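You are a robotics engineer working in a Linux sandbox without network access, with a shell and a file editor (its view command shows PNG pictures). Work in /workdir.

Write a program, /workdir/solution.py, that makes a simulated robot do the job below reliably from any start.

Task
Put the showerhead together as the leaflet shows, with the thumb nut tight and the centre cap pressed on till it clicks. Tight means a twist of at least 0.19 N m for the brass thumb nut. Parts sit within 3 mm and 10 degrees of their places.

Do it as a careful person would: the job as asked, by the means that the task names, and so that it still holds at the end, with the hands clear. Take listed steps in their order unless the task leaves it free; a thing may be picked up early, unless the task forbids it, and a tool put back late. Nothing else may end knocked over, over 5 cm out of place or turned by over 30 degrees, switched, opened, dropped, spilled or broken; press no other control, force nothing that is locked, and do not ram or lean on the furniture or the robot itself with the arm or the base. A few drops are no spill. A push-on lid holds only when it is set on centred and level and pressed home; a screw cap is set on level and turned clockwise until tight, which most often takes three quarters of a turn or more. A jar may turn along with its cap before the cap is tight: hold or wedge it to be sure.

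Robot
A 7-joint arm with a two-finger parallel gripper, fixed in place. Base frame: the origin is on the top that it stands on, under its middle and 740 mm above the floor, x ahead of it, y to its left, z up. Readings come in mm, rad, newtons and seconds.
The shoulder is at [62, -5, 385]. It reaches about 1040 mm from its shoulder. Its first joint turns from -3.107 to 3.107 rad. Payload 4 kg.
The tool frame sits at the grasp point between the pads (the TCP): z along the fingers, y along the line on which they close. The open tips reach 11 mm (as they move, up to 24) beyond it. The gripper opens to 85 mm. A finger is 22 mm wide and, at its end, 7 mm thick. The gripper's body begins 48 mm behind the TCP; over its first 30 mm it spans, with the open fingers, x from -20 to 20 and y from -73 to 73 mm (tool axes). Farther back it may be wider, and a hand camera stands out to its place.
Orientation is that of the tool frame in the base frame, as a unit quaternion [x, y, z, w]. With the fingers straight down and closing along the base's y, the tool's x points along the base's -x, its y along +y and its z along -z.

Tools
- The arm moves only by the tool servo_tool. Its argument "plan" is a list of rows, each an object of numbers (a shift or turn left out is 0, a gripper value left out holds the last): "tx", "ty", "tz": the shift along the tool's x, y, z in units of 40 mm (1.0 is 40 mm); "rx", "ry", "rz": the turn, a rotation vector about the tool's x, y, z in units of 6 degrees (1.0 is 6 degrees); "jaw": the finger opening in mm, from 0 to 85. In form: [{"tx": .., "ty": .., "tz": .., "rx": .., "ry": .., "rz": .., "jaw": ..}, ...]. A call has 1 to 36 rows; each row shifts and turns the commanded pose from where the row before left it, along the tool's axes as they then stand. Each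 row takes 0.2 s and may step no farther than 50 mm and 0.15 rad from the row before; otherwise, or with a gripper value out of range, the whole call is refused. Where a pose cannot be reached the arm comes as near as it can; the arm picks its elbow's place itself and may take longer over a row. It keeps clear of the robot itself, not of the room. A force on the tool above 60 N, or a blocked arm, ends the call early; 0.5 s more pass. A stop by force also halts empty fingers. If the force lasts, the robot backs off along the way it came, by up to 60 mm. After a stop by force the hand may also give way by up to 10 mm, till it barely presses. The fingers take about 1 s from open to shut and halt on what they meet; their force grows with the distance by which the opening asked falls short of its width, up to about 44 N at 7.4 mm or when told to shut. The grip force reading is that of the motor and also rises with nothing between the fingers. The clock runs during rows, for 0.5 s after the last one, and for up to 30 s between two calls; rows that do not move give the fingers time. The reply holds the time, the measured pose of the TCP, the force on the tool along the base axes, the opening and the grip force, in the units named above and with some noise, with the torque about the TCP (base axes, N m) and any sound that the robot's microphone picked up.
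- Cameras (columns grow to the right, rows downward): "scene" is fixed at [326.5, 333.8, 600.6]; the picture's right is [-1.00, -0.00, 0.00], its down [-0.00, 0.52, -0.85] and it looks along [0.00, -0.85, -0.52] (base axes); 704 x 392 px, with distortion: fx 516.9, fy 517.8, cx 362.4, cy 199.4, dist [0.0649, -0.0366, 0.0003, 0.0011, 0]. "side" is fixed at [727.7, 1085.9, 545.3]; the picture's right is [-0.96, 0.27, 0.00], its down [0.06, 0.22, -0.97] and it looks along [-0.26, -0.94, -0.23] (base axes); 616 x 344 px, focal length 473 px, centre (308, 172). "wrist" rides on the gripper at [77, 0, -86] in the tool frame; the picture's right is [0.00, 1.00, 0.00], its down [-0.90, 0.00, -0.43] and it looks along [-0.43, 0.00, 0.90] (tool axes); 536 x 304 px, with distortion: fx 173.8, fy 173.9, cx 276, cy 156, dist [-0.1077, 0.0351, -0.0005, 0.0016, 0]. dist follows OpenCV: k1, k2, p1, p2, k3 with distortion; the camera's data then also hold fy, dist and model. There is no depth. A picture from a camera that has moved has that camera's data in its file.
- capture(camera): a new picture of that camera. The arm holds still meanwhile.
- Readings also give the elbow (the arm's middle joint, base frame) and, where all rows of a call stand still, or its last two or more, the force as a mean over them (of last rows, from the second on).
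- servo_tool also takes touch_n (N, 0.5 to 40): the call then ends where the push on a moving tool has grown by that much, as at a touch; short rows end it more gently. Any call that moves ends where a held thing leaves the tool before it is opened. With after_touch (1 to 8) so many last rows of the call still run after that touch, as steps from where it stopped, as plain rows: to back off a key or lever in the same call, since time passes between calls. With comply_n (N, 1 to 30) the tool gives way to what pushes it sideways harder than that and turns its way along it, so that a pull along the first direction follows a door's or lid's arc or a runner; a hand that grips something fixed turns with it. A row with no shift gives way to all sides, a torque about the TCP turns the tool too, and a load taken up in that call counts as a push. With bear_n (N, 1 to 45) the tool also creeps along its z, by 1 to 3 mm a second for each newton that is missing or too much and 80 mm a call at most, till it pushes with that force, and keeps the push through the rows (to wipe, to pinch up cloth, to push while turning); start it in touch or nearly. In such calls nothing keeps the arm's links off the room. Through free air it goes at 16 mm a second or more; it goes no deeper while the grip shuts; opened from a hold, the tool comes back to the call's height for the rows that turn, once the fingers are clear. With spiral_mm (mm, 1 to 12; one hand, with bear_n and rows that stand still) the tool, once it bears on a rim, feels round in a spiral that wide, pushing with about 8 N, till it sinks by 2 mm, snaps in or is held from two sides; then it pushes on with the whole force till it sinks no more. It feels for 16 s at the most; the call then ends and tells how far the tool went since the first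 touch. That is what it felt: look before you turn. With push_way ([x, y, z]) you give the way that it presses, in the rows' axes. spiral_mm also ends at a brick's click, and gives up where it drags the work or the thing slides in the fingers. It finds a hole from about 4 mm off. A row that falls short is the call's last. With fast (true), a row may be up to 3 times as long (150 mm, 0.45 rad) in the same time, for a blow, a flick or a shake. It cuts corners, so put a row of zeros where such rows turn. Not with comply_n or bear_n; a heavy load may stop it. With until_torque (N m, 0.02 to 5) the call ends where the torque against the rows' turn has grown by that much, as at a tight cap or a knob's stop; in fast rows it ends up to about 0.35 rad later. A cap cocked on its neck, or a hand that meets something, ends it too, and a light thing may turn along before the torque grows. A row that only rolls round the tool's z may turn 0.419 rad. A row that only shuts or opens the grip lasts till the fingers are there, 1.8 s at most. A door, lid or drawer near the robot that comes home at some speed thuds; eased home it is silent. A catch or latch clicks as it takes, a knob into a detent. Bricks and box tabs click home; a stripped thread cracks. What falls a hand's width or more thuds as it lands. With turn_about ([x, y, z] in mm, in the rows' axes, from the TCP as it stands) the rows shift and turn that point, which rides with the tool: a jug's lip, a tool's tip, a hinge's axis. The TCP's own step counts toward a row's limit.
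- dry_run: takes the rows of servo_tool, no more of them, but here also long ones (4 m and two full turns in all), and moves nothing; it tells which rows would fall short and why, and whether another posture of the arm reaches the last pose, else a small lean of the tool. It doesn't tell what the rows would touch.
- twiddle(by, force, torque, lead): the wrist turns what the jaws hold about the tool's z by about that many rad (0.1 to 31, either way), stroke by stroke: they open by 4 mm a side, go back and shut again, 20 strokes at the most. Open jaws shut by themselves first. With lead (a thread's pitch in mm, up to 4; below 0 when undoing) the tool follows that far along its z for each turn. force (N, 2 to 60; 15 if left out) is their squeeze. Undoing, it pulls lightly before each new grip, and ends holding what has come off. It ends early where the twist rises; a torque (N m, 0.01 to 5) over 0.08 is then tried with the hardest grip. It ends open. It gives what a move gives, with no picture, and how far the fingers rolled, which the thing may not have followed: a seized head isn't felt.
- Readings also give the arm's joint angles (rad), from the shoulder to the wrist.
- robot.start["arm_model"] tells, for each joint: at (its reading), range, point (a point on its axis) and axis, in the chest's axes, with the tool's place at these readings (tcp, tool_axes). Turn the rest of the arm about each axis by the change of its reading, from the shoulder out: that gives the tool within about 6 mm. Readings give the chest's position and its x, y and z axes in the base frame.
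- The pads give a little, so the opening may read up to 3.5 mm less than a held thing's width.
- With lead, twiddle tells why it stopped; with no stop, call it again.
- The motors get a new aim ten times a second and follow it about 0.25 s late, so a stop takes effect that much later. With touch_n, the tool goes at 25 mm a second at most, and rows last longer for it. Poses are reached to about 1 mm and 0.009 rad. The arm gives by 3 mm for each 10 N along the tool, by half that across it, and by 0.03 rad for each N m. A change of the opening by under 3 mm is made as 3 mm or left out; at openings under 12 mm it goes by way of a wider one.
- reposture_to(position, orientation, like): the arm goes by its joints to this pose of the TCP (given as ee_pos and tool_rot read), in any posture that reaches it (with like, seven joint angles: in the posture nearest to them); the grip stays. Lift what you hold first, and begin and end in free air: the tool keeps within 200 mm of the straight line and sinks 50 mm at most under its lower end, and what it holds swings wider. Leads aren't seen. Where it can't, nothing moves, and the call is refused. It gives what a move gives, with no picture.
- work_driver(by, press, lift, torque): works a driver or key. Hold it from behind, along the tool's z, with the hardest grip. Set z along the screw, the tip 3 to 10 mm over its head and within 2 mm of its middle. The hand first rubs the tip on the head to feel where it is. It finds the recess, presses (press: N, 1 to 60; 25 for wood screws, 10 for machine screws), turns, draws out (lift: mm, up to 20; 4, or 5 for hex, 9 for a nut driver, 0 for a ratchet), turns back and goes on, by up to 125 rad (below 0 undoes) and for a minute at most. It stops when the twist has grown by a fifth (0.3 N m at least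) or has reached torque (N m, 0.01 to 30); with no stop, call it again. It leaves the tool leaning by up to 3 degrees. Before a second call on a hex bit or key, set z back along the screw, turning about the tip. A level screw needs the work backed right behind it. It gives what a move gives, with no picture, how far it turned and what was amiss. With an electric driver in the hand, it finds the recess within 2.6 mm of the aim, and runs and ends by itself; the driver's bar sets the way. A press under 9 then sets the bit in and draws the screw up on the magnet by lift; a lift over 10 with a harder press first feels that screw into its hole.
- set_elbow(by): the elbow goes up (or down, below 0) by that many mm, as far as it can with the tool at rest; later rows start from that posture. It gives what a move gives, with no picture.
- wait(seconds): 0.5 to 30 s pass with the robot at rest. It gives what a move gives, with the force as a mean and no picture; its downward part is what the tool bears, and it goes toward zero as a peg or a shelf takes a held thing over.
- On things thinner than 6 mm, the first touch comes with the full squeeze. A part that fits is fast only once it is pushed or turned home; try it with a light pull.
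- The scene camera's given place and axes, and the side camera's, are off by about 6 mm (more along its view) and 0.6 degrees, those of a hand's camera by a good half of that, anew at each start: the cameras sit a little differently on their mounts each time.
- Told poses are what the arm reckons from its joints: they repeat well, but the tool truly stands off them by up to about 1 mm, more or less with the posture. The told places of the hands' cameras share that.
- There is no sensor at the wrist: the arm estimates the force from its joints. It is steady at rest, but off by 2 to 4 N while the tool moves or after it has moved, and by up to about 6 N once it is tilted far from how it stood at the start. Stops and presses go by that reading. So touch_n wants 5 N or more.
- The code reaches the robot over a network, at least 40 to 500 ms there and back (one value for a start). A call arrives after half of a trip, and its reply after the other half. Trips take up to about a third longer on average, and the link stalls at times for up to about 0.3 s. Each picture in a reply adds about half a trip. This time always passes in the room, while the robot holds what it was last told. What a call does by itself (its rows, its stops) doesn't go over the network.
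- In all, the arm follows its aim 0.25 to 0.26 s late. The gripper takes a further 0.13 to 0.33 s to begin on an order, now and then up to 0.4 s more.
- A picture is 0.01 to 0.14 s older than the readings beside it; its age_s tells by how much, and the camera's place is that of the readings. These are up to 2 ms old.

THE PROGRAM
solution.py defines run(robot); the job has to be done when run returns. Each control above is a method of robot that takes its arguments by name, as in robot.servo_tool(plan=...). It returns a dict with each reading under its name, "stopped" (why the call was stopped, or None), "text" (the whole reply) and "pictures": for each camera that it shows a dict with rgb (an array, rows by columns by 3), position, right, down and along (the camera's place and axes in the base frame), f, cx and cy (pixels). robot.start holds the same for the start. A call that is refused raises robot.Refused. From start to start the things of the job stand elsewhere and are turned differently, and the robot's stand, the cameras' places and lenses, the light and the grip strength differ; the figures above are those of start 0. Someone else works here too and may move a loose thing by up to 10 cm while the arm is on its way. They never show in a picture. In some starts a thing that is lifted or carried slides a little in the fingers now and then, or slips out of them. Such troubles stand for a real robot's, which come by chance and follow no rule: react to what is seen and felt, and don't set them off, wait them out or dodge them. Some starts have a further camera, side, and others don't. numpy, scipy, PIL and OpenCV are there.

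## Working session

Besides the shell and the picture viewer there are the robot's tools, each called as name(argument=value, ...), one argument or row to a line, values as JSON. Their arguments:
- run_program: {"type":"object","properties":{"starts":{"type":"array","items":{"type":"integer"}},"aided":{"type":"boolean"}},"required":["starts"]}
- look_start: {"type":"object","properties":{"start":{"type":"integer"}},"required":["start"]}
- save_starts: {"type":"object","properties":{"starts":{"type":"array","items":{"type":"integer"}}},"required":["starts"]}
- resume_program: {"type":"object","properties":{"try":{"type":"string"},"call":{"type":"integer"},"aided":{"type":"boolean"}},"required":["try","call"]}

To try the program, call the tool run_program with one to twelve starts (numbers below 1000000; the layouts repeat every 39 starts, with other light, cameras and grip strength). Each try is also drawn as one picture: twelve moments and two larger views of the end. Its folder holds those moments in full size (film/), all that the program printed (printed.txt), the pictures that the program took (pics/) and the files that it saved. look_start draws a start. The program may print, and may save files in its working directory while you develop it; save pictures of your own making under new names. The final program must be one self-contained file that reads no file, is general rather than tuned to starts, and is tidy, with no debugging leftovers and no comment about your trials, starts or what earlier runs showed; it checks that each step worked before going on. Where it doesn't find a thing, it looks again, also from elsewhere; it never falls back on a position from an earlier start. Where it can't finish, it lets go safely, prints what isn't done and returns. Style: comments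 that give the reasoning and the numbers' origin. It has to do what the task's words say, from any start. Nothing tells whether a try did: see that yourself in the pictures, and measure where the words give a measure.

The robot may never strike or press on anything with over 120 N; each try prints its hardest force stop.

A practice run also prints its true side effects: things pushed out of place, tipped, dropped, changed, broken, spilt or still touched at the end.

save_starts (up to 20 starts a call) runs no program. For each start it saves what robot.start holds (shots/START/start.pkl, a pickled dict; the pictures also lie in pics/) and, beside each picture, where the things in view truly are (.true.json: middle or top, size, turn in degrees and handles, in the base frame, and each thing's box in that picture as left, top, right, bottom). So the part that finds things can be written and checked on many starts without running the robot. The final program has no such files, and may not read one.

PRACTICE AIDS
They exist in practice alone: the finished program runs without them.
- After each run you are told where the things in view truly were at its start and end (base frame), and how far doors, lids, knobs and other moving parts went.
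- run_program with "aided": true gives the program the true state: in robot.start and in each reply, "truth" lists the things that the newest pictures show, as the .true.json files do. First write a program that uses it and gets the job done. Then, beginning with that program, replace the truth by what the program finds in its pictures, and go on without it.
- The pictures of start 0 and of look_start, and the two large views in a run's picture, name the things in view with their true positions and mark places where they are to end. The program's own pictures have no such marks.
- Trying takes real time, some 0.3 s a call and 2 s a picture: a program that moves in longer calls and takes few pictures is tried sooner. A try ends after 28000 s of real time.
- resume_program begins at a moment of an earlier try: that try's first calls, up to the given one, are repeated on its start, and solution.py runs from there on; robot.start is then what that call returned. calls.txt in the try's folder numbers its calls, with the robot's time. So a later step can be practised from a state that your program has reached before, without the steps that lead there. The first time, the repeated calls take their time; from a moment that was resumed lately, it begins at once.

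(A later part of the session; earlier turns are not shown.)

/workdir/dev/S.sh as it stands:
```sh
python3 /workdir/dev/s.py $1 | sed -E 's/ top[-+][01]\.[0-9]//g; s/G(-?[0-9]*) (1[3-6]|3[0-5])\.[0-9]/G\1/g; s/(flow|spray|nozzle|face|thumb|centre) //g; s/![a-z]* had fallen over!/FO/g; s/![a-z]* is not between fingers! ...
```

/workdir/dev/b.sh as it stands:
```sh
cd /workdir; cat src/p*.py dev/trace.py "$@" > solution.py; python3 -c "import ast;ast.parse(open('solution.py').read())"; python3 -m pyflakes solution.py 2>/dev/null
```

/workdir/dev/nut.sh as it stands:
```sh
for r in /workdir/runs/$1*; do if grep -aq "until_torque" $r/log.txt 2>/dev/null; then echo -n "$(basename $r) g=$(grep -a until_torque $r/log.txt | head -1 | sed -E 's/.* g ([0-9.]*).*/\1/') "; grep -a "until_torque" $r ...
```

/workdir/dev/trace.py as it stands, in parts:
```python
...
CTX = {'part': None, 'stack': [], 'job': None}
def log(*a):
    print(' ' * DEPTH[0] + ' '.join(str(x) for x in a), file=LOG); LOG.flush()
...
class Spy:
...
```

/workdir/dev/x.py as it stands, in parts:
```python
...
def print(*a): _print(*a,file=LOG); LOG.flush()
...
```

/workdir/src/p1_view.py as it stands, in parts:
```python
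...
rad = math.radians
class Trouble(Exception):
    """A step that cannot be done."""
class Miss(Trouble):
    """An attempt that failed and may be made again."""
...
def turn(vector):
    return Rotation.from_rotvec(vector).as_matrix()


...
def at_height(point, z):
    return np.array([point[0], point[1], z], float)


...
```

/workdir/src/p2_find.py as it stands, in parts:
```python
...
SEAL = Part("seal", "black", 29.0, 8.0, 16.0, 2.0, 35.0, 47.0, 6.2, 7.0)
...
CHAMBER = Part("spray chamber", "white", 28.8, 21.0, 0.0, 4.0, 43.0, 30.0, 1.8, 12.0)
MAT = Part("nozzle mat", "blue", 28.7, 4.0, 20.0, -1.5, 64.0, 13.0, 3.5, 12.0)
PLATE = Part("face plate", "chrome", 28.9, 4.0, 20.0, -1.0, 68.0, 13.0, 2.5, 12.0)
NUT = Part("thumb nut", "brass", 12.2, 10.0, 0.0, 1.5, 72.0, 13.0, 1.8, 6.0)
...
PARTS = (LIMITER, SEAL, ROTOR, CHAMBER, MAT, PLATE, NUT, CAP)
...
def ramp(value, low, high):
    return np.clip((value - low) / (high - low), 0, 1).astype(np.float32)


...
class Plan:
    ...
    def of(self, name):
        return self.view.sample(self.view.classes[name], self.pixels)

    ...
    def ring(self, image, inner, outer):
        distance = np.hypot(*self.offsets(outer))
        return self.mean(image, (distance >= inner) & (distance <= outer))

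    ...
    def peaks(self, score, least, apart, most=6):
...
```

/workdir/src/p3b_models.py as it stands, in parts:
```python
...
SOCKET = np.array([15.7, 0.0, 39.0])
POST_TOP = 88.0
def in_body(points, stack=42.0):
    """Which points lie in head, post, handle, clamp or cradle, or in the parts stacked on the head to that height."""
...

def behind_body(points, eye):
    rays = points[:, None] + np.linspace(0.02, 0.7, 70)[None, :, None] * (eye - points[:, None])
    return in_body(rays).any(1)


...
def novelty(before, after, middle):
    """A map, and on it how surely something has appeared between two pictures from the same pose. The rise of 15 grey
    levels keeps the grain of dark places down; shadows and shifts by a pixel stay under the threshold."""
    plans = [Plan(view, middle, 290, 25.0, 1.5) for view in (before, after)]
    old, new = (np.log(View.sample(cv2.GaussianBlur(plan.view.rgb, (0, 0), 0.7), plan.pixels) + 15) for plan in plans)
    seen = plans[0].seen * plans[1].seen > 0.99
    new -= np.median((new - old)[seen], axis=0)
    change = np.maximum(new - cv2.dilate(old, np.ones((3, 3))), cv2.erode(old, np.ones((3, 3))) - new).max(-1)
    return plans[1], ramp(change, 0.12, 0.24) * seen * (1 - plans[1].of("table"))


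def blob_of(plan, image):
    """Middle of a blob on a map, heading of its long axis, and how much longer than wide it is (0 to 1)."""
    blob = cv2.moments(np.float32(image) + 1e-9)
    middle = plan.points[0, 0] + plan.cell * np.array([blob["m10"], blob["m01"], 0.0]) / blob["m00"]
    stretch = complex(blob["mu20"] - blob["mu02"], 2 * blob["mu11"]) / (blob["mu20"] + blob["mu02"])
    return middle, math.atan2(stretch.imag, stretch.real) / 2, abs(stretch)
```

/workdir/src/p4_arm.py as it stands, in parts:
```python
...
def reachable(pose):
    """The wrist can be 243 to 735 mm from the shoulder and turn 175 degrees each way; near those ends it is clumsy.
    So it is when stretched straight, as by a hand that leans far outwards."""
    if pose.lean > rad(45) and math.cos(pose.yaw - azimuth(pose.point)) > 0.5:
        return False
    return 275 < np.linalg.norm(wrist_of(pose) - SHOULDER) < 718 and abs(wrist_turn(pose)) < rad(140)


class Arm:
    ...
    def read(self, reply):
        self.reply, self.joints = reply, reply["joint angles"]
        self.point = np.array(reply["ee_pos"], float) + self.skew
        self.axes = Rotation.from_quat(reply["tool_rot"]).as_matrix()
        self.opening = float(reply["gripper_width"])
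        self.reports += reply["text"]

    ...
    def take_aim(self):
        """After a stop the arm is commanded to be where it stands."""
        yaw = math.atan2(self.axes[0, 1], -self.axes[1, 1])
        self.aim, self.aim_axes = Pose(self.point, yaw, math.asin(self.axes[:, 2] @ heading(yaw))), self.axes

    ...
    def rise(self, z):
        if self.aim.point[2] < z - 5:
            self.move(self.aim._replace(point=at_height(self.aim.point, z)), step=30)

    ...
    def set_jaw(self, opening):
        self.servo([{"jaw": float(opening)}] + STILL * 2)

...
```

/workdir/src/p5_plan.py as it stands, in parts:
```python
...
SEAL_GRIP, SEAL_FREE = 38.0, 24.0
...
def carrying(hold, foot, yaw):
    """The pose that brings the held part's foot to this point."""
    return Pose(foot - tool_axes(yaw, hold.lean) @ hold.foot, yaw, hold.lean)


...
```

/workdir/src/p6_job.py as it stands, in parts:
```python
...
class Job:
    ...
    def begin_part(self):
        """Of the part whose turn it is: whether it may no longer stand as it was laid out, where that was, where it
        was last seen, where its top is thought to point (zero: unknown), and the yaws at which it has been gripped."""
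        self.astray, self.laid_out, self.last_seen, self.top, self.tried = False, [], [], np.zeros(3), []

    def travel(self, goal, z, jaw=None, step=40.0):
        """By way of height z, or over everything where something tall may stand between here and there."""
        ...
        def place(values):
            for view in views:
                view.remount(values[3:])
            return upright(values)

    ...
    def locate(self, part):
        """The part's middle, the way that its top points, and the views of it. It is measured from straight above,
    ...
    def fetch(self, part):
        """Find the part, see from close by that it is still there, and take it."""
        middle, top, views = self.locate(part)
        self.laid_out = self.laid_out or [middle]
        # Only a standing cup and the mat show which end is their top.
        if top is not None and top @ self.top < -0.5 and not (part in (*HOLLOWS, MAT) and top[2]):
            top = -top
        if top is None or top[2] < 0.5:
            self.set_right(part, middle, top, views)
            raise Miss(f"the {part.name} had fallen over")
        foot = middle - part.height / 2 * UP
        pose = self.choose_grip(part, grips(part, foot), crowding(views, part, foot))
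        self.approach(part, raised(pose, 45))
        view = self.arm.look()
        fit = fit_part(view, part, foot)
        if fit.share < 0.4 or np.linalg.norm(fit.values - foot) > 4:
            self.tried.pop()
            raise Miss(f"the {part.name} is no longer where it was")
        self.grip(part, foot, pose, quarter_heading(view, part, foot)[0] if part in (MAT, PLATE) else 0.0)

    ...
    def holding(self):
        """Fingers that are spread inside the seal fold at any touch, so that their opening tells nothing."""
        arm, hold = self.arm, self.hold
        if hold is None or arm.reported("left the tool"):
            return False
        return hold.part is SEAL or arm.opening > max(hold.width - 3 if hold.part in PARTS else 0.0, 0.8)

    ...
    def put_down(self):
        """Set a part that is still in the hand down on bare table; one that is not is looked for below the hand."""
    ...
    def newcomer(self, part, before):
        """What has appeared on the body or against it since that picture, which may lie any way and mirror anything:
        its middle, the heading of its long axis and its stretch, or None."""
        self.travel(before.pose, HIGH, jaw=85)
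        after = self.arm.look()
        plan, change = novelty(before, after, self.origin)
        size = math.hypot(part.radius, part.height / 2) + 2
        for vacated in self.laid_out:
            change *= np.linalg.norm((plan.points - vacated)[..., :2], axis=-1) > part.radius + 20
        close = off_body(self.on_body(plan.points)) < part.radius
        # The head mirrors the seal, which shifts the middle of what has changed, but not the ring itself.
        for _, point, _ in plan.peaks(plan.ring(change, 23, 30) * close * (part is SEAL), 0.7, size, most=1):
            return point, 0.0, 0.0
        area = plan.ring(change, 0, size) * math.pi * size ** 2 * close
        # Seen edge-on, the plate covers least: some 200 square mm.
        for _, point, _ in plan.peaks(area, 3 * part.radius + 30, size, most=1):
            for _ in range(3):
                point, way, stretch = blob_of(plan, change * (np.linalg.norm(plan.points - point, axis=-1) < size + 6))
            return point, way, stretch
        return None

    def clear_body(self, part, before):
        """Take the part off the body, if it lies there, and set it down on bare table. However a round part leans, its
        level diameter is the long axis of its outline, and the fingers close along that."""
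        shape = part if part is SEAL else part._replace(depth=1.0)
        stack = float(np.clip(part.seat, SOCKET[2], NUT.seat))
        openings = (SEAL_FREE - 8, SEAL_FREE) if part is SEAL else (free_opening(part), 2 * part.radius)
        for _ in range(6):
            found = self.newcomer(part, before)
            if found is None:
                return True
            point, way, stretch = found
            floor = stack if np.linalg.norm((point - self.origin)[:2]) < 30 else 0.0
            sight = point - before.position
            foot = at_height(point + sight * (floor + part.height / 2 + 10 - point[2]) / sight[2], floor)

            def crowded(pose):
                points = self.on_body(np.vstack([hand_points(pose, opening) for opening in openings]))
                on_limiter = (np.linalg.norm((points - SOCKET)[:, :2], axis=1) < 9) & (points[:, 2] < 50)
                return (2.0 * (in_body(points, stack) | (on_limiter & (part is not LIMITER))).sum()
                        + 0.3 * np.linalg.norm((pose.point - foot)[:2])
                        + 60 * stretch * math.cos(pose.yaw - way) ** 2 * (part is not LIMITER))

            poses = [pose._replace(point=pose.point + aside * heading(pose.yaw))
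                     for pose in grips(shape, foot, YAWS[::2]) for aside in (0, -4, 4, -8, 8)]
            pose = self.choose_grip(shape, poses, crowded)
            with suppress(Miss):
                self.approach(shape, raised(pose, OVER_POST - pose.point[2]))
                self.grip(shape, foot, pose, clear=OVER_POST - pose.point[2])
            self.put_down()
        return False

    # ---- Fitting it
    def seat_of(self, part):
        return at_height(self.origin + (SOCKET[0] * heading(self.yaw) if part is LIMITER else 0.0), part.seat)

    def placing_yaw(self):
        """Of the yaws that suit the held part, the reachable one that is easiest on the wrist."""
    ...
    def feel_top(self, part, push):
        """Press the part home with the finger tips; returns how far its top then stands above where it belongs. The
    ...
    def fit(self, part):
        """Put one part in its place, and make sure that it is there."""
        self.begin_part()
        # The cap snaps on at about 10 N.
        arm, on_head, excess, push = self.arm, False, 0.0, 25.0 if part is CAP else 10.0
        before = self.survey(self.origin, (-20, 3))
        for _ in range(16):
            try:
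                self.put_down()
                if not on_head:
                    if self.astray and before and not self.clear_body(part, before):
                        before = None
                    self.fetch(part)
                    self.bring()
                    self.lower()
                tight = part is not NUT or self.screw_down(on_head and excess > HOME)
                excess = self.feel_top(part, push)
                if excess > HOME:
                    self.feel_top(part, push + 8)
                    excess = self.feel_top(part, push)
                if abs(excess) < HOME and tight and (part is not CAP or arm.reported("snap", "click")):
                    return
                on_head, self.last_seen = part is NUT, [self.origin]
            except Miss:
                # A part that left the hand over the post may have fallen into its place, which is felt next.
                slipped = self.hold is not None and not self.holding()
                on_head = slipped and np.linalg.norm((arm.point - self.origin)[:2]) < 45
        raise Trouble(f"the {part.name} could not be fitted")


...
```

View /workdir/dev/o.png

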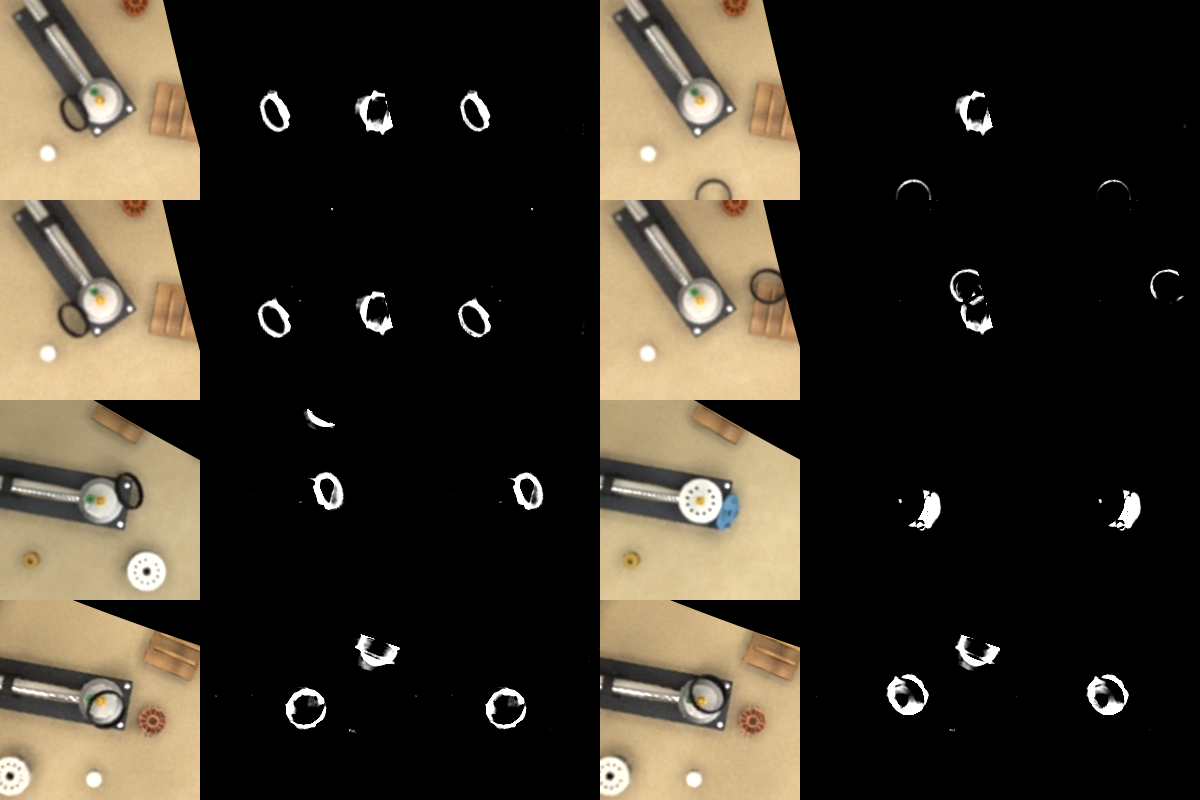

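```bash
cd /workdir; python3 - <<'E'
p='src/p6_job.py'; s=open(p).read()
def rep(a,b):
    global s
    assert s.count(a)==1,(s.count(a),a)
    s=s.replace(a,b)
rep('''        """Of the part whose turn it is: whether it may no longer stand as it was laid out, where that was, where it
        was last seen, where its top is thought to point (zero: unknown), and the yaws at which it has been gripped."""
        self.astray, self.laid_out, self.last_seen, self.top, self.tried = False, [], [], np.zeros(3), []
''','''        """Of the part whose turn it is: whether it may no longer stand as it was laid out, where it was last seen,
        where its top is thought to point (zero: unknown), and the yaws at which it has been gripped."""
        self.astray, self.last_seen, self.top, self.tried = False, [], np.zeros(3), []
''')
rep('''        middle, top, views = self.locate(part)
        self.laid_out = self.laid_out or [middle]
''','''        earlier = self.last_seen
        middle, top, views = self.locate(part)
''')
rep('''        if fit.share < 0.4 or np.linalg.norm(fit.values - foot) > 4:
            self.tried.pop()
''','''        # What is found at the same place twice has not been moved, even if it looks odd from close by.
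        twice = any(np.linalg.norm(middle - place) < 4 for place in earlier)
        if (fit.share < 0.4 or np.linalg.norm(fit.values - foot) > 4) and not twice:
            self.tried.pop()
''')
rep('''        for vacated in self.laid_out:
            change *= np.linalg.norm((plan.points - vacated)[..., :2], axis=-1) > part.radius + 20
''','''        # The place that the part was taken from has changed too, but shows only rack or table.
        change *= 1 - plan.of("ground" if part.rest else "table")
''')
rep('''        """What has appeared on the body or against it since that picture, which may lie any way and mirror anything:
        its middle, the heading of its long axis and its stretch, or None."""
''','''        """What has appeared on the body or against it since that picture, which may lie any way and mirror anything:
        about where its foot is, the heading of its long axis and its stretch, or None."""
''')
rep('''        # The head mirrors the seal, which shifts the middle of what has changed, but not the ring itself.
        for _, point, _ in plan.peaks(plan.ring(change, 23, 30) * close * (part is SEAL), 0.7, size, most=1):
            return point, 0.0, 0.0
        area = plan.ring(change, 0, size) * math.pi * size ** 2 * close
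        # Seen edge-on, the plate covers least: some 200 square mm.
        for _, point, _ in plan.peaks(area, 3 * part.radius + 30, size, most=1):
            for _ in range(3):
                point, way, stretch = blob_of(plan, change * (np.linalg.norm(plan.points - point, axis=-1) < size + 6))
            return point, way, stretch
        return None
''','''        # Seen edge-on, the plate covers least: some 200 square mm.
        found = plan.peaks(plan.ring(change, 0, size) * math.pi * size ** 2 * close, 3 * part.radius + 30, size, most=1)
        if not found:
            return None
        point = found[0][1]
        for _ in range(3):
            point, way, stretch = blob_of(plan, change * (np.linalg.norm(plan.points - point, axis=-1) < size + 6))
        if part is SEAL:
            # The head mirrors the seal, which shifts the middle of what has changed, but not the ring itself.
            for _, point, _ in plan.peaks(plan.ring(change, 23, 30) * close, 0.7, size, most=1):
                stretch = 0.0
        floor = stack_under(part) if np.linalg.norm((point - self.origin)[:2]) < 30 else 0.0
        sight = point - after.position
        return at_height(point + sight * (floor + part.height / 2 + 10 - point[2]) / sight[2], floor), way, stretch

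    def seems_home(self, part, before):
        """Whether a part that has left the hand may have fallen into its place."""
        found = before and self.newcomer(part, before)
        return bool(found) and np.linalg.norm((found[0] - self.seat_of(part))[:2]) < 6
''')
rep('''        stack = float(np.clip(part.seat, SOCKET[2], NUT.seat))
''','')
rep('''            point, way, stretch = found
            floor = stack if np.linalg.norm((point - self.origin)[:2]) < 30 else 0.0
            sight = point - before.position
            foot = at_height(point + sight * (floor + part.height / 2 + 10 - point[2]) / sight[2], floor)
''','''            foot, way, stretch = found
''')
rep('''(in_body(points, stack) |''','''(in_body(points, stack_under(part)) |''')
rep('''                self.put_down()
                if not on_head:
''','''                slipped = self.hold is not None and not self.holding()
                self.put_down()
                if not (on_head or slipped and self.seems_home(part, before)):
''')
rep('''                # A part that left the hand over the post may have fallen into its place, which is felt next.
                slipped = self.hold is not None and not self.holding()
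                on_head = slipped and np.linalg.norm((arm.point - self.origin)[:2]) < 45
''','''                on_head = False
''')
open(p,'w').write(s)
p='src/p3b_models.py'; s=open(p).read()
rep('''ramp(change, 0.12, 0.24) * seen * (1 - plans[1].of("table"))''','''ramp(change, 0.12, 0.24) * seen''')
rep('''def behind_body(''','''def stack_under(part):
    """How high the parts are stacked on the head when it is this part's turn."""
    return float(np.clip(part.seat, SOCKET[2], NUT.seat))


def behind_body(''')
open(p,'w').write(s)
E
cat > dev/x_t.py <<'E'

def run(robot):
    spy = Spy(robot); job = Job(spy); CTX['job'] = job; CTX['part'] = CHAMBER
    job.origin, job.yaw = np.array([318.32, -458.6, 0.]), 3.316
    job.arm.mount = np.array([0.16, -3.33, -0.48, 0, 0, 0]); job.arm.skew = np.array([0.09, 1.01, -0.4]); job.arm.read(robot.start); job.arm.take_aim()
    for push in (10., 18., 10.):
        print(job.feel_top(CHAMBER, push))
E
sh dev/b.sh dev/x_t.py
```

```text
(no output)
```

resume_program(
  try="runs/040_start4",
  call=218,
  aided=true,
)

```text
start 4: the program ran to its end; ended at 425 s after 9 calls; force stops 0; side effects: none; picture: runs/041_start4/film.png
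truly, at the start (base frame, mm): green flow limiter middle [293.0, -359.0, 10.0], turned -73.0 degrees; black seal middle [358.0, -602.0, 20.0], turned 120.0 degrees; orange rotor middle [489.0, -548.0, 5.0], turned 133.0 degrees; white spray chamber middle [388.0, -352.0, 11.0], turned 114.0 degrees; blue nozzle mat middle [397.0, -669.0, 25.0], turned 140.0 degrees; chrome face plate middle [436.0, -737.0, 22.0], turned 105.0 degrees; brass thumb nut middle [208.0, -365.0, 5.0], turned 54.0 degrees; white centre cap middle [114.0, -313.0, 7.0], turned 27.0 degrees; leaflet middle [35.0, -691.0, 133.0], turned 131.0 degrees
truly, at the end (base frame, mm): green flow limiter middle [303.0, -462.0, 41.0], turned -157.0 degrees; black seal middle [318.0, -460.0, 39.0], turned 171.0 degrees; orange rotor middle [319.0, -460.0, 55.0], turned 123.0 degrees; white spray chamber middle [320.0, -460.0, 57.0], turned 84.0 degrees; blue nozzle mat middle [-54.0, -364.0, 5.0], turned 47.0 degrees; chrome face plate middle [436.0, -737.0, 22.0], turned 105.0 degrees; brass thumb nut middle [208.0, -365.0, 5.0], turned 54.0 degrees; white centre cap middle [114.0, -313.0, 7.0], turned 27.0 degrees; oak peg board middle [397.0, -669.0, 13.0], turned 120.0 degrees; leaflet middle [35.0, -691.0, 133.0], turned 131.0 degrees
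4.008039440217303
4.102109002178295
3.7707225325941067
```

```bash
cd /workdir; sh dev/b.sh
```

```text
(no output)
```

run_program(
  starts=[16,17,19,20,22,23,24,26,27,28,29,31],
  aided=true,
)

```text
start 16: the program ran to its end; ended at 643 s after 331 calls; force stops 0; side effects: none; picture: runs/042_start16/film.png
truly, at the start (base frame, mm): green flow limiter middle [470.0, -485.0, 10.0], turned -84.0 degrees; black seal middle [250.0, -551.0, 20.0], turned 140.0 degrees; orange rotor middle [431.0, -525.0, 5.0], turned -139.0 degrees; white spray chamber middle [158.0, -283.0, 11.0], turned -164.0 degrees; blue nozzle mat middle [310.0, -601.0, 25.0], turned 160.0 degrees; chrome face plate middle [370.0, -650.0, 22.0], turned 125.0 degrees; brass thumb nut middle [62.0, -290.0, 5.0], turned -121.0 degrees; white centre cap middle [239.0, -199.0, 7.0], turned 177.0 degrees; leaflet middle [51.0, -635.0, 133.0], turned 139.0 degrees
truly, at the end (base frame, mm): green flow limiter middle [232.0, -391.0, 41.0], turned -172.0 degrees; black seal middle [248.0, -389.0, 39.0], turned -124.0 degrees; orange rotor middle [248.0, -389.0, 55.0], turned -149.0 degrees; white spray chamber middle [247.0, -389.0, 53.0], turned 161.0 degrees; blue nozzle mat middle [248.0, -389.0, 68.0], turned -173.0 degrees; chrome face plate middle [248.0, -389.0, 70.0], turned 98.0 degrees; brass thumb nut middle [248.0, -389.0, 77.0], turned -116.0 degrees; white centre cap middle [248.0, -389.0, 90.0], turned 161.0 degrees; oak peg board middle [310.0, -601.0, 13.0], turned 140.0 degrees; leaflet middle [51.0, -635.0, 133.0], turned 139.0 degrees
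The showerhead is put together.

start 17: the program ran to its end; ended at 614 s after 335 calls; force stops 0; side effects: none; picture: runs/042_start17/film.png
truly, at the start (base frame, mm): green flow limiter middle [528.0, -508.0, 10.0], turned 142.0 degrees; black seal middle [396.0, -565.0, 20.0], turned 113.0 degrees; orange rotor middle [268.0, -352.0, 5.0], turned -24.0 degrees; white spray chamber middle [33.0, -284.0, 11.0], turned 137.0 degrees; blue nozzle mat middle [426.0, -637.0, 25.0], turned 133.0 degrees; chrome face plate middle [456.0, -709.0, 22.0], turned 98.0 degrees; brass thumb nut middle [152.0, -348.0, 5.0], turned 41.0 degrees; white centre cap middle [9.0, -511.0, 7.0], turned 12.0 degrees
truly, at the end (base frame, mm): green flow limiter middle [303.0, -462.0, 41.0], turned 20.0 degrees; black seal middle [318.0, -460.0, 39.0], turned -132.0 degrees; orange rotor middle [318.0, -460.0, 55.0], turned -59.0 degrees; white spray chamber middle [318.0, -460.0, 53.0], turned -165.0 degrees; blue nozzle mat middle [318.0, -459.0, 68.0], turned 95.0 degrees; chrome face plate middle [318.0, -460.0, 70.0], turned 95.0 degrees; brass thumb nut middle [318.0, -459.0, 77.0], turned -13.0 degrees; white centre cap middle [318.0, -459.0, 90.0], turned 46.0 degrees; oak peg board middle [426.0, -637.0, 13.0], turned 113.0 degrees; leaflet middle [186.0, -778.0, 133.0], turned 141.0 degrees
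The showerhead is put together.

start 19: the program ran to its end; ended at 596 s after 312 calls; force stops 0; side effects: none; picture: runs/042_start19/film.png
truly, at the start (base frame, mm): green flow limiter middle [544.0, -431.0, 10.0], turned 114.0 degrees; black seal middle [265.0, -551.0, 20.0], turned 165.0 degrees; orange rotor middle [560.0, -612.0, 5.0], turned 64.0 degrees; white spray chamber middle [333.0, -243.0, 11.0], turned 19.0 degrees; blue nozzle mat middle [340.0, -571.0, 25.0], turned -175.0 degrees; chrome face plate middle [416.0, -591.0, 22.0], turned 150.0 degrees; brass thumb nut middle [211.0, -256.0, 5.0], turned 81.0 degrees; white centre cap middle [243.0, -442.0, 7.0], turned -173.0 degrees; leaflet middle [6.0, -579.0, 133.0], turned 125.0 degrees; oak peg board middle [340.0, -571.0, 13.0], turned 165.0 degrees
truly, at the end (base frame, mm): green flow limiter middle [268.0, -356.0, 41.0], turned -14.0 degrees; black seal middle [284.0, -354.0, 39.0], turned -115.0 degrees; orange rotor middle [283.0, -353.0, 55.0], turned 55.0 degrees; white spray chamber middle [283.0, -354.0, 53.0], turned 4.0 degrees; blue nozzle mat middle [283.0, -353.0, 68.0], turned -175.0 degrees; chrome face plate middle [283.0, -354.0, 70.0], turned -173.0 degrees; brass thumb nut middle [283.0, -353.0, 77.0], turned 44.0 degrees; white centre cap middle [283.0, -353.0, 90.0], turned -165.0 degrees; oak peg board middle [340.0, -571.0, 13.0], turned 165.0 degrees; leaflet middle [6.0, -579.0, 133.0], turned 125.0 degrees
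The showerhead is put together.

start 20: the program ran to its end; ended at 638 s after 302 calls; force stops 0; side effects: none; picture: runs/042_start20/film.png
truly, at the start (base frame, mm): green flow limiter middle [345.0, -421.0, 10.0], turned 96.0 degrees; black seal middle [214.0, -580.0, 20.0], turned 120.0 degrees; orange rotor middle [107.0, -539.0, 5.0], turned -95.0 degrees; white spray chamber middle [88.0, -333.0, 11.0], turned -102.0 degrees; blue nozzle mat middle [253.0, -647.0, 25.0], turned 140.0 degrees; chrome face plate middle [293.0, -715.0, 22.0], turned 105.0 degrees; brass thumb nut middle [271.0, -309.0, 5.0], turned 37.0 degrees; white centre cap middle [-4.0, -247.0, 7.0], turned 69.0 degrees; leaflet middle [-15.0, -718.0, 133.0], turned 142.0 degrees; kitchen roll middle [-467.0, -325.0, 115.0], turned 135.0 degrees
truly, at the end (base frame, mm): green flow limiter middle [196.0, -427.0, 41.0], turned -18.0 degrees; black seal middle [213.0, -424.0, 39.0], turned -112.0 degrees; orange rotor middle [212.0, -425.0, 55.0], turned -85.0 degrees; white spray chamber middle [212.0, -425.0, 53.0], turned -37.0 degrees; blue nozzle mat middle [212.0, -424.0, 68.0], turned -174.0 degrees; chrome face plate middle [212.0, -424.0, 70.0], turned 97.0 degrees; brass thumb nut middle [212.0, -424.0, 77.0], turned -3.0 degrees; white centre cap middle [212.0, -424.0, 90.0], turned 101.0 degrees; oak peg board middle [253.0, -647.0, 13.0], turned 120.0 degrees; leaflet middle [-15.0, -718.0, 133.0], turned 142.0 degrees
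The showerhead is put together.

start 22: the program ran to its end; ended at 664 s after 329 calls; force stops 0; side effects: none; picture: runs/042_start22/film.png
truly, at the start (base frame, mm): green flow limiter middle [139.0, -577.0, 10.0], turned 124.0 degrees; black seal middle [162.0, -667.0, 20.0], turned 136.0 degrees; orange rotor middle [149.0, -362.0, 5.0], turned -142.0 degrees; white spray chamber middle [-43.0, -402.0, 11.0], turned 63.0 degrees; blue nozzle mat middle [219.0, -721.0, 25.0], turned 156.0 degrees; chrome face plate middle [275.0, -775.0, 22.0], turned 121.0 degrees; brass thumb nut middle [32.0, -377.0, 5.0], turned 31.0 degrees; white centre cap middle [33.0, -308.0, 7.0], turned 14.0 degrees; leaflet middle [-109.0, -699.0, 133.0], turned 126.0 degrees
truly, at the end (base frame, mm): green flow limiter middle [162.0, -463.0, 41.0], turned 113.0 degrees; black seal middle [177.0, -460.0, 39.0], turned -120.0 degrees; orange rotor middle [177.0, -460.0, 55.0], turned 173.0 degrees; white spray chamber middle [177.0, -460.0, 53.0], turned 92.0 degrees; blue nozzle mat middle [177.0, -460.0, 68.0], turned -175.0 degrees; chrome face plate middle [177.0, -460.0, 70.0], turned 97.0 degrees; brass thumb nut middle [177.0, -460.0, 77.0], turned 41.0 degrees; white centre cap middle [177.0, -460.0, 90.0], turned 75.0 degrees; oak peg board middle [219.0, -721.0, 13.0], turned 136.0 degrees; leaflet middle [-109.0, -699.0, 133.0], turned 126.0 degrees
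The showerhead is put together.

start 23: the program ran to its end; ended at 626 s after 314 calls; force stops 0; side effects: none; picture: runs/042_start23/film.png
truly, at the start (base frame, mm): green flow limiter middle [301.0, -552.0, 10.0], turned -47.0 degrees; black seal middle [391.0, -586.0, 20.0], turned 150.0 degrees; orange rotor middle [349.0, -277.0, 5.0], turned 45.0 degrees; white spray chamber middle [190.0, -222.0, 11.0], turned -159.0 degrees; blue nozzle mat middle [459.0, -625.0, 25.0], turned 170.0 degrees; chrome face plate middle [527.0, -664.0, 22.0], turned 135.0 degrees; brass thumb nut middle [230.0, -289.0, 5.0], turned 107.0 degrees; white centre cap middle [177.0, -311.0, 7.0], turned -29.0 degrees
truly, at the end (base frame, mm): green flow limiter middle [338.0, -427.0, 41.0], turned 144.0 degrees; black seal middle [354.0, -424.0, 39.0], turned -125.0 degrees; orange rotor middle [354.0, -425.0, 55.0], turned 35.0 degrees; white spray chamber middle [354.0, -424.0, 53.0], turned -155.0 degrees; blue nozzle mat middle [354.0, -424.0, 68.0], turned -171.0 degrees; chrome face plate middle [354.0, -424.0, 70.0], turned 101.0 degrees; brass thumb nut middle [354.0, -424.0, 77.0], turned 71.0 degrees; white centre cap middle [354.0, -424.0, 90.0], turned -50.0 degrees; oak peg board middle [459.0, -625.0, 13.0], turned 150.0 degrees; leaflet middle [87.0, -619.0, 133.0], turned 147.0 degrees
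The showerhead is put together.

start 24: the program ran to its end; ended at 585 s after 319 calls; force stops 0; side effects: none; picture: runs/042_start24/film.png
truly, at the start (base frame, mm): green flow limiter middle [274.0, 441.0, 10.0], turned 43.0 degrees; black seal middle [400.0, 422.0, 20.0], turned -92.0 degrees; orange rotor middle [355.0, 739.0, 5.0], turned 118.0 degrees; white spray chamber middle [265.0, 157.0, 11.0], turned 78.0 degrees; blue nozzle mat middle [403.0, 500.0, 25.0], turned -72.0 degrees; chrome face plate middle [405.0, 578.0, 22.0], turned -107.0 degrees; brass thumb nut middle [204.0, 440.0, 5.0], turned -126.0 degrees; white centre cap middle [152.0, 380.0, 7.0], turned -89.0 degrees; leaflet middle [573.0, 310.0, 133.0], turned -86.0 degrees; oak peg board middle [403.0, 500.0, 13.0], turned -92.0 degrees
truly, at the end (base frame, mm): black seal middle [249.0, 350.0, 39.0], turned -68.0 degrees; orange rotor middle [250.0, 350.0, 55.0], turned 108.0 degrees; white spray chamber middle [250.0, 350.0, 53.0], turned 107.0 degrees; blue nozzle mat middle [250.0, 350.0, 68.0], turned -128.0 degrees; chrome face plate middle [250.0, 350.0, 70.0], turned -128.0 degrees; brass thumb nut middle [250.0, 350.0, 77.0], turned 178.0 degrees; white centre cap middle [250.0, 350.0, 90.0], turned -155.0 degrees; oak peg board middle [403.0, 500.0, 13.0], turned -92.0 degrees; leaflet middle [573.0, 310.0, 133.0], turned -86.0 degrees
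The showerhead is put together.

start 26: the program ran to its end; ended at 670 s after 315 calls; force stops 0; side effects: none; picture: runs/042_start26/film.png
truly, at the start (base frame, mm): green flow limiter middle [338.0, -532.0, 10.0], turned -148.0 degrees; black seal middle [314.0, -616.0, 20.0], turned 136.0 degrees; orange rotor middle [390.0, -425.0, 5.0], turned 25.0 degrees; white spray chamber middle [204.0, -405.0, 11.0], turned 76.0 degrees; blue nozzle mat middle [370.0, -671.0, 25.0], turned 156.0 degrees; chrome face plate middle [426.0, -725.0, 22.0], turned 121.0 degrees; brass thumb nut middle [59.0, -277.0, 5.0], turned 175.0 degrees; white centre cap middle [23.0, -430.0, 7.0], turned 108.0 degrees; oak peg board middle [370.0, -671.0, 13.0], turned 136.0 degrees
truly, at the end (base frame, mm): green flow limiter middle [232.0, -534.0, 41.0], turned 103.0 degrees; black seal middle [247.0, -530.0, 39.0], turned -110.0 degrees; orange rotor middle [248.0, -531.0, 55.0], turned 5.0 degrees; white spray chamber middle [248.0, -531.0, 53.0], turned 46.0 degrees; blue nozzle mat middle [248.0, -530.0, 68.0], turned -175.0 degrees; chrome face plate middle [248.0, -530.0, 70.0], turned 97.0 degrees; brass thumb nut middle [248.0, -530.0, 77.0], turned 160.0 degrees; white centre cap middle [248.0, -530.0, 90.0], turned 132.0 degrees; oak peg board middle [370.0, -671.0, 13.0], turned 136.0 degrees; leaflet middle [88.0, -786.0, 133.0], turned 142.0 degrees
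The showerhead is put together.

start 27: the program ran to its end; ended at 565 s after 302 calls; force stops 0; side effects: none; picture: runs/042_start27/film.png
truly, at the start (base frame, mm): green flow limiter middle [120.0, -337.0, 10.0], turned 174.0 degrees; black seal middle [369.0, -517.0, 20.0], turned 112.0 degrees; orange rotor middle [263.0, -230.0, 5.0], turned 169.0 degrees; white spray chamber middle [147.0, -241.0, 11.0], turned 170.0 degrees; blue nozzle mat middle [399.0, -589.0, 25.0], turned 132.0 degrees; chrome face plate middle [429.0, -661.0, 22.0], turned 97.0 degrees; brass thumb nut middle [296.0, -164.0, 5.0], turned -143.0 degrees; white centre cap middle [3.0, -249.0, 7.0], turned 161.0 degrees; leaflet middle [-43.0, -562.0, 133.0], turned 143.0 degrees
truly, at the end (base frame, mm): green flow limiter middle [232.0, -392.0, 41.0], turned -157.0 degrees; black seal middle [247.0, -389.0, 39.0], turned 151.0 degrees; orange rotor middle [248.0, -389.0, 55.0], turned 163.0 degrees; white spray chamber middle [248.0, -389.0, 53.0], turned 174.0 degrees; blue nozzle mat middle [248.0, -389.0, 68.0], turned 98.0 degrees; chrome face plate middle [248.0, -389.0, 70.0], turned 99.0 degrees; brass thumb nut middle [248.0, -389.0, 77.0], turned 173.0 degrees; white centre cap middle [248.0, -389.0, 90.0], turned -180.0 degrees; leaflet middle [-43.0, -562.0, 133.0], turned 143.0 degrees; oak peg board middle [399.0, -589.0, 13.0], turned 112.0 degrees
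The showerhead is put together.

start 28: the program ran to its end; ended at 635 s after 325 calls; force stops 0; side effects: none; picture: runs/042_start28/film.png
truly, at the start (base frame, mm): green flow limiter middle [253.0, -300.0, 10.0], turned -87.0 degrees; black seal middle [340.0, -461.0, 20.0], turned 110.0 degrees; orange rotor middle [197.0, -339.0, 5.0], turned -64.0 degrees; white spray chamber middle [66.0, -271.0, 11.0], turned -61.0 degrees; blue nozzle mat middle [366.0, -535.0, 25.0], turned 130.0 degrees; chrome face plate middle [393.0, -608.0, 22.0], turned 95.0 degrees; brass thumb nut middle [132.0, -525.0, 5.0], turned -20.0 degrees; white centre cap middle [81.0, -509.0, 7.0], turned 120.0 degrees; leaflet middle [56.0, -705.0, 133.0], turned 129.0 degrees
truly, at the end (base frame, mm): green flow limiter middle [197.0, -427.0, 41.0], turned 158.0 degrees; black seal middle [212.0, -424.0, 39.0], turned -133.0 degrees; orange rotor middle [212.0, -424.0, 55.0], turned -104.0 degrees; white spray chamber middle [212.0, -425.0, 53.0], turned -41.0 degrees; blue nozzle mat middle [212.0, -424.0, 68.0], turned 100.0 degrees; chrome face plate middle [212.0, -424.0, 70.0], turned 97.0 degrees; brass thumb nut middle [212.0, -424.0, 77.0], turned -22.0 degrees; white centre cap middle [212.0, -424.0, 90.0], turned 124.0 degrees; oak peg board middle [366.0, -535.0, 13.0], turned 110.0 degrees; leaflet middle [56.0, -705.0, 133.0], turned 129.0 degrees
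The showerhead is put together.

start 29: the program ran to its end; ended at 612 s after 346 calls; force stops 0; side effects: none; picture: runs/042_start29/film.png
truly, at the start (base frame, mm): green flow limiter middle [349.0, -396.0, 10.0], turned 15.0 degrees; black seal middle [289.0, -530.0, 20.0], turned 146.0 degrees; orange rotor middle [127.0, -467.0, 5.0], turned 42.0 degrees; white spray chamber middle [-113.0, -337.0, 11.0], turned -89.0 degrees; blue nozzle mat middle [354.0, -573.0, 25.0], turned 166.0 degrees; chrome face plate middle [419.0, -616.0, 22.0], turned 131.0 degrees; brass thumb nut middle [153.0, -252.0, 5.0], turned 80.0 degrees; white centre cap middle [70.0, -294.0, 7.0], turned -52.0 degrees; oak peg board middle [354.0, -573.0, 13.0], turned 146.0 degrees
truly, at the end (base frame, mm): green flow limiter middle [197.0, -356.0, 41.0], turned -97.0 degrees; black seal middle [212.0, -354.0, 39.0], turned -123.0 degrees; orange rotor middle [212.0, -354.0, 55.0], turned -22.0 degrees; white spray chamber middle [212.0, -353.0, 53.0], turned 35.0 degrees; blue nozzle mat middle [212.0, -353.0, 68.0], turned -175.0 degrees; chrome face plate middle [212.0, -354.0, 70.0], turned 98.0 degrees; brass thumb nut middle [212.0, -353.0, 77.0], turned -10.0 degrees; white centre cap middle [212.0, -353.0, 90.0], turned 27.0 degrees; leaflet middle [33.0, -581.0, 133.0], turned 132.0 degrees; oak peg board middle [354.0, -573.0, 13.0], turned 146.0 degrees
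The showerhead is put together.

start 31: the program ran to its end; ended at 551 s after 306 calls; force stops 0; side effects: none; picture: runs/042_start31/film.png
truly, at the start (base frame, mm): green flow limiter middle [190.0, -365.0, 10.0], turned 101.0 degrees; black seal middle [252.0, -620.0, 20.0], turned 165.0 degrees; orange rotor middle [483.0, -495.0, 5.0], turned -137.0 degrees; white spray chamber middle [14.0, -400.0, 11.0], turned 150.0 degrees; blue nozzle mat middle [327.0, -640.0, 25.0], turned -175.0 degrees; chrome face plate middle [403.0, -659.0, 22.0], turned 150.0 degrees; brass thumb nut middle [435.0, -404.0, 5.0], turned 152.0 degrees; white centre cap middle [270.0, -326.0, 7.0], turned -127.0 degrees; oak peg board middle [327.0, -640.0, 13.0], turned 165.0 degrees
truly, at the end (base frame, mm): green flow limiter middle [303.0, -463.0, 41.0], turned -41.0 degrees; black seal middle [318.0, -460.0, 39.0], turned -114.0 degrees; orange rotor middle [319.0, -460.0, 55.0], turned -147.0 degrees; white spray chamber middle [318.0, -460.0, 53.0], turned 154.0 degrees; blue nozzle mat middle [318.0, -459.0, 68.0], turned -173.0 degrees; chrome face plate middle [319.0, -460.0, 70.0], turned -172.0 degrees; brass thumb nut middle [318.0, -459.0, 77.0], turned 111.0 degrees; white centre cap middle [318.0, -459.0, 90.0], turned -140.0 degrees; oak peg board middle [327.0, -639.0, 13.0], turned 166.0 degrees; leaflet middle [45.0, -693.0, 133.0], turned 129.0 degrees
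The showerhead is put together.
```

```bash
cd /workdir; sh dev/S.sh 042 420; sh dev/nut.sh 042 | cut -c1-200
```

```text
== 042_start16 The showerhead is put together.
   limi: G 32.7 | seal: G 29.6 36.8 | roto: G 49.9 | cham: G 42.9 | mat: G 63.8 | plat: G4 68.2 | nut: G 81.3 81.0 81.0 81.0 81.1 81.2 80.9 80.8 screwT | cap: G-4 <snap> 84.0 83.9
== 042_start17 The showerhead is put together.
   limi: G 32.0 | seal: G 37.8 | roto: G 49.9 | cham: G MOVED G-4 43.1 | mat: G4 64.7 | plat: G20 69.6 | nut: G 79.5 screwT | cap: G 83.9 <snap> 82.8
== 042_start19 The showerhead is put together.
   limi: G 31.7 | seal: G 36.9 | roto: G16 50.1 | cham: G 42.7 | mat: G 69.3 63.4 | plat: G 67.9 | nut: G 78.9 screwT | cap: REPOS G <snap> 82.8 79.5
== 042_start20 The showerhead is put together.
   limi: G 32.2 | seal: G 36.7 | roto: G 49.9 | cham: G 42.9 | mat: G 64.3 | plat: G8 67.5 | nut: G 79.1 screwT | cap: G-4 <snap> 82.7 79.8
== 042_start22 The showerhead is put together.
   limi: G 32.7 | seal: G 37.7 | roto: G 49.8 | cham: G 43.2 | mat: G4 69.6 69.9 64.4 | plat: G16 68.7 | nut: G 79.4 screwT | cap: G MOVED G 89.1 88.7 <snap> 82.6 82.5
== 042_start23 The showerhead is put together.
   limi: G 32.3 | seal: G 36.6 | roto: G 50.1 | cham: G-4 43.0 | mat: G8 69.0 69.8 64.1 | plat: G20 69.2 | nut: G 79.2 screwT | cap: G <snap> 82.6 82.4
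== 042_start24 The showerhead is put together.
   limi: G 32.3 | seal: G 37.2 | roto: G16 50.2 | cham: G-4 42.9 | mat: G 69.8 69.9 64.4 | plat: G 69.6 | nut: G 79.5 screwT | cap: G 84.1 <snap> 81.9
== 042_start26 The showerhead is put together.
   limi: G 32.8 | seal: G 38.9 | roto: G 50.0 | cham: G 43.1 | mat: G4 64.3 | plat: G20 69.6 | nut: G 79.1 screwT | cap: G 84.0 <snap> 83.0
== 042_start27 The showerhead is put together.
   limi: G 32.9 | seal: G 37.7 | roto: G 50.0 | cham: G-4 42.9 | mat: G 63.9 | plat: G8 70.0 | nut: G 79.1 screwT | cap: G-4 <snap> 82.6 82.6
== 042_start28 The showerhead is put together.
   limi: G 32.4 | seal: G 37.5 | roto: G 50.2 | cham: G-4 42.8 | mat: G 65.0 | plat: G 68.5 | nut: G 79.2 screwT | cap: REPOS G <snap> 82.9 81.1
== 042_start29 The showerhead is put together.
   limi: G 32.4 | seal: G 36.4 | roto: G 50.3 | cham: G 52.2 53.0 43.0 | mat: G 69.2 69.4 64.7 | plat: G 68.9 | nut: G-4 80.7 screwT | cap: G <snap> 83.0 83.0
== 042_start31 The showerhead is put together.
   limi: G 32.5 | seal: G 37.0 | roto: G 49.8 | cham: G 42.9 | mat: G 69.9 69.9 64.0 | plat: G8 68.1 | nut: G 79.5 screwT | cap: G <snap> 83.2 82.9
042_start16 g=44.0 - - R3 - - - - - - - - R20 R3 R2 R3 

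042_start17 g=40.8 - R30 - - - - - R3 - R3 - - R16 R5 R13 R3 R4 R2 

042_start19 g=24.3 - - R23 - - - - R23 R35 - R4 - R6 R4 R4 

042_start20 g=22.9 - - - R28 - - R26 - - - - R3 R3 R6 

042_start22 g=38.2 - - - - R10 - - - - - - R11 R3 R6 R2 

042_start23 g=38.0 - - - R30 - - - - - - R25 R10 R2 R2 R2 

042_start24 g=39.8 - - - R5 - - - - - - - R6 R15 R7 R2 R2 

042_start26 g=43.7 - - - - R10 - - - R6 - - R25 R20 R4 R3 R3 

042_start27 g=41.8 - - - - - - - - R16 - - R3 R3 R3 

042_start28 g=34.9 - - R4 R6 - - - - R17 - - R19 R27 R5 R19 R4 R3 R3 

042_start29 g=42.2 - - R23 R19 R3 - R10 R18 - - - R6 R3 - - R27 R2 R2 R2 

042_start31 g=31.9 - - - - - - R21 - - - R33 R3 R5 R3 
```

```bash
cd /workdir; cat > dev/x_drop2.py <<'E'


# ---------------- practice: let parts fall on purpose on their way
import random
_bring = Job.bring
DROPS = {}
def bring(self):
    part, arm = self.hold.part, self.arm
    rng = random.Random(hash((round(self.origin[0]), PARTS.index(part), DROPS.get(part, 0), SEED)))
    if DROPS.get(part, 0) >= NDROP.get(part, 0): return _bring(self)
    DROPS[part] = DROPS.get(part, 0) + 1
    pose = carrying(self.hold, at_height(self.seat_of(part), POST_TOP + 10), self.placing_yaw())
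    arm.rise(pose.point[2])
    share = max(0.0, rng.uniform(-0.4, 0.8))
    goal = arm.aim._replace(point=arm.aim.point + share * (pose.point - arm.aim.point))
    leaned = goal._replace(lean=goal.lean + rad(rng.uniform(-TILT, TILT)))
    self.travel(leaned if reachable(leaned) else goal, pose.point[2], step=30)
    arm.set_jaw(SEAL_FREE if part is SEAL else 2 * part.radius + 6)
    log('DROP', part.name, arm.point)
    arm.reports += 'left the tool'
    raise Miss('dropped on purpose')
Job.bring = bring
_fit = Job.fit
def fit(self, part):
    if PARTS.index(part) > PARTS.index(LAST): raise Trouble('enough')
    _fit(self, part)
Job.fit = fit
SEED, NDROP, LAST, TILT = 1, {SEAL: 1, MAT: 1, PLATE: 1, NUT: 2}, NUT, 15
E
sh dev/b.sh dev/x_drop2.py
```

```text
(no output)
```

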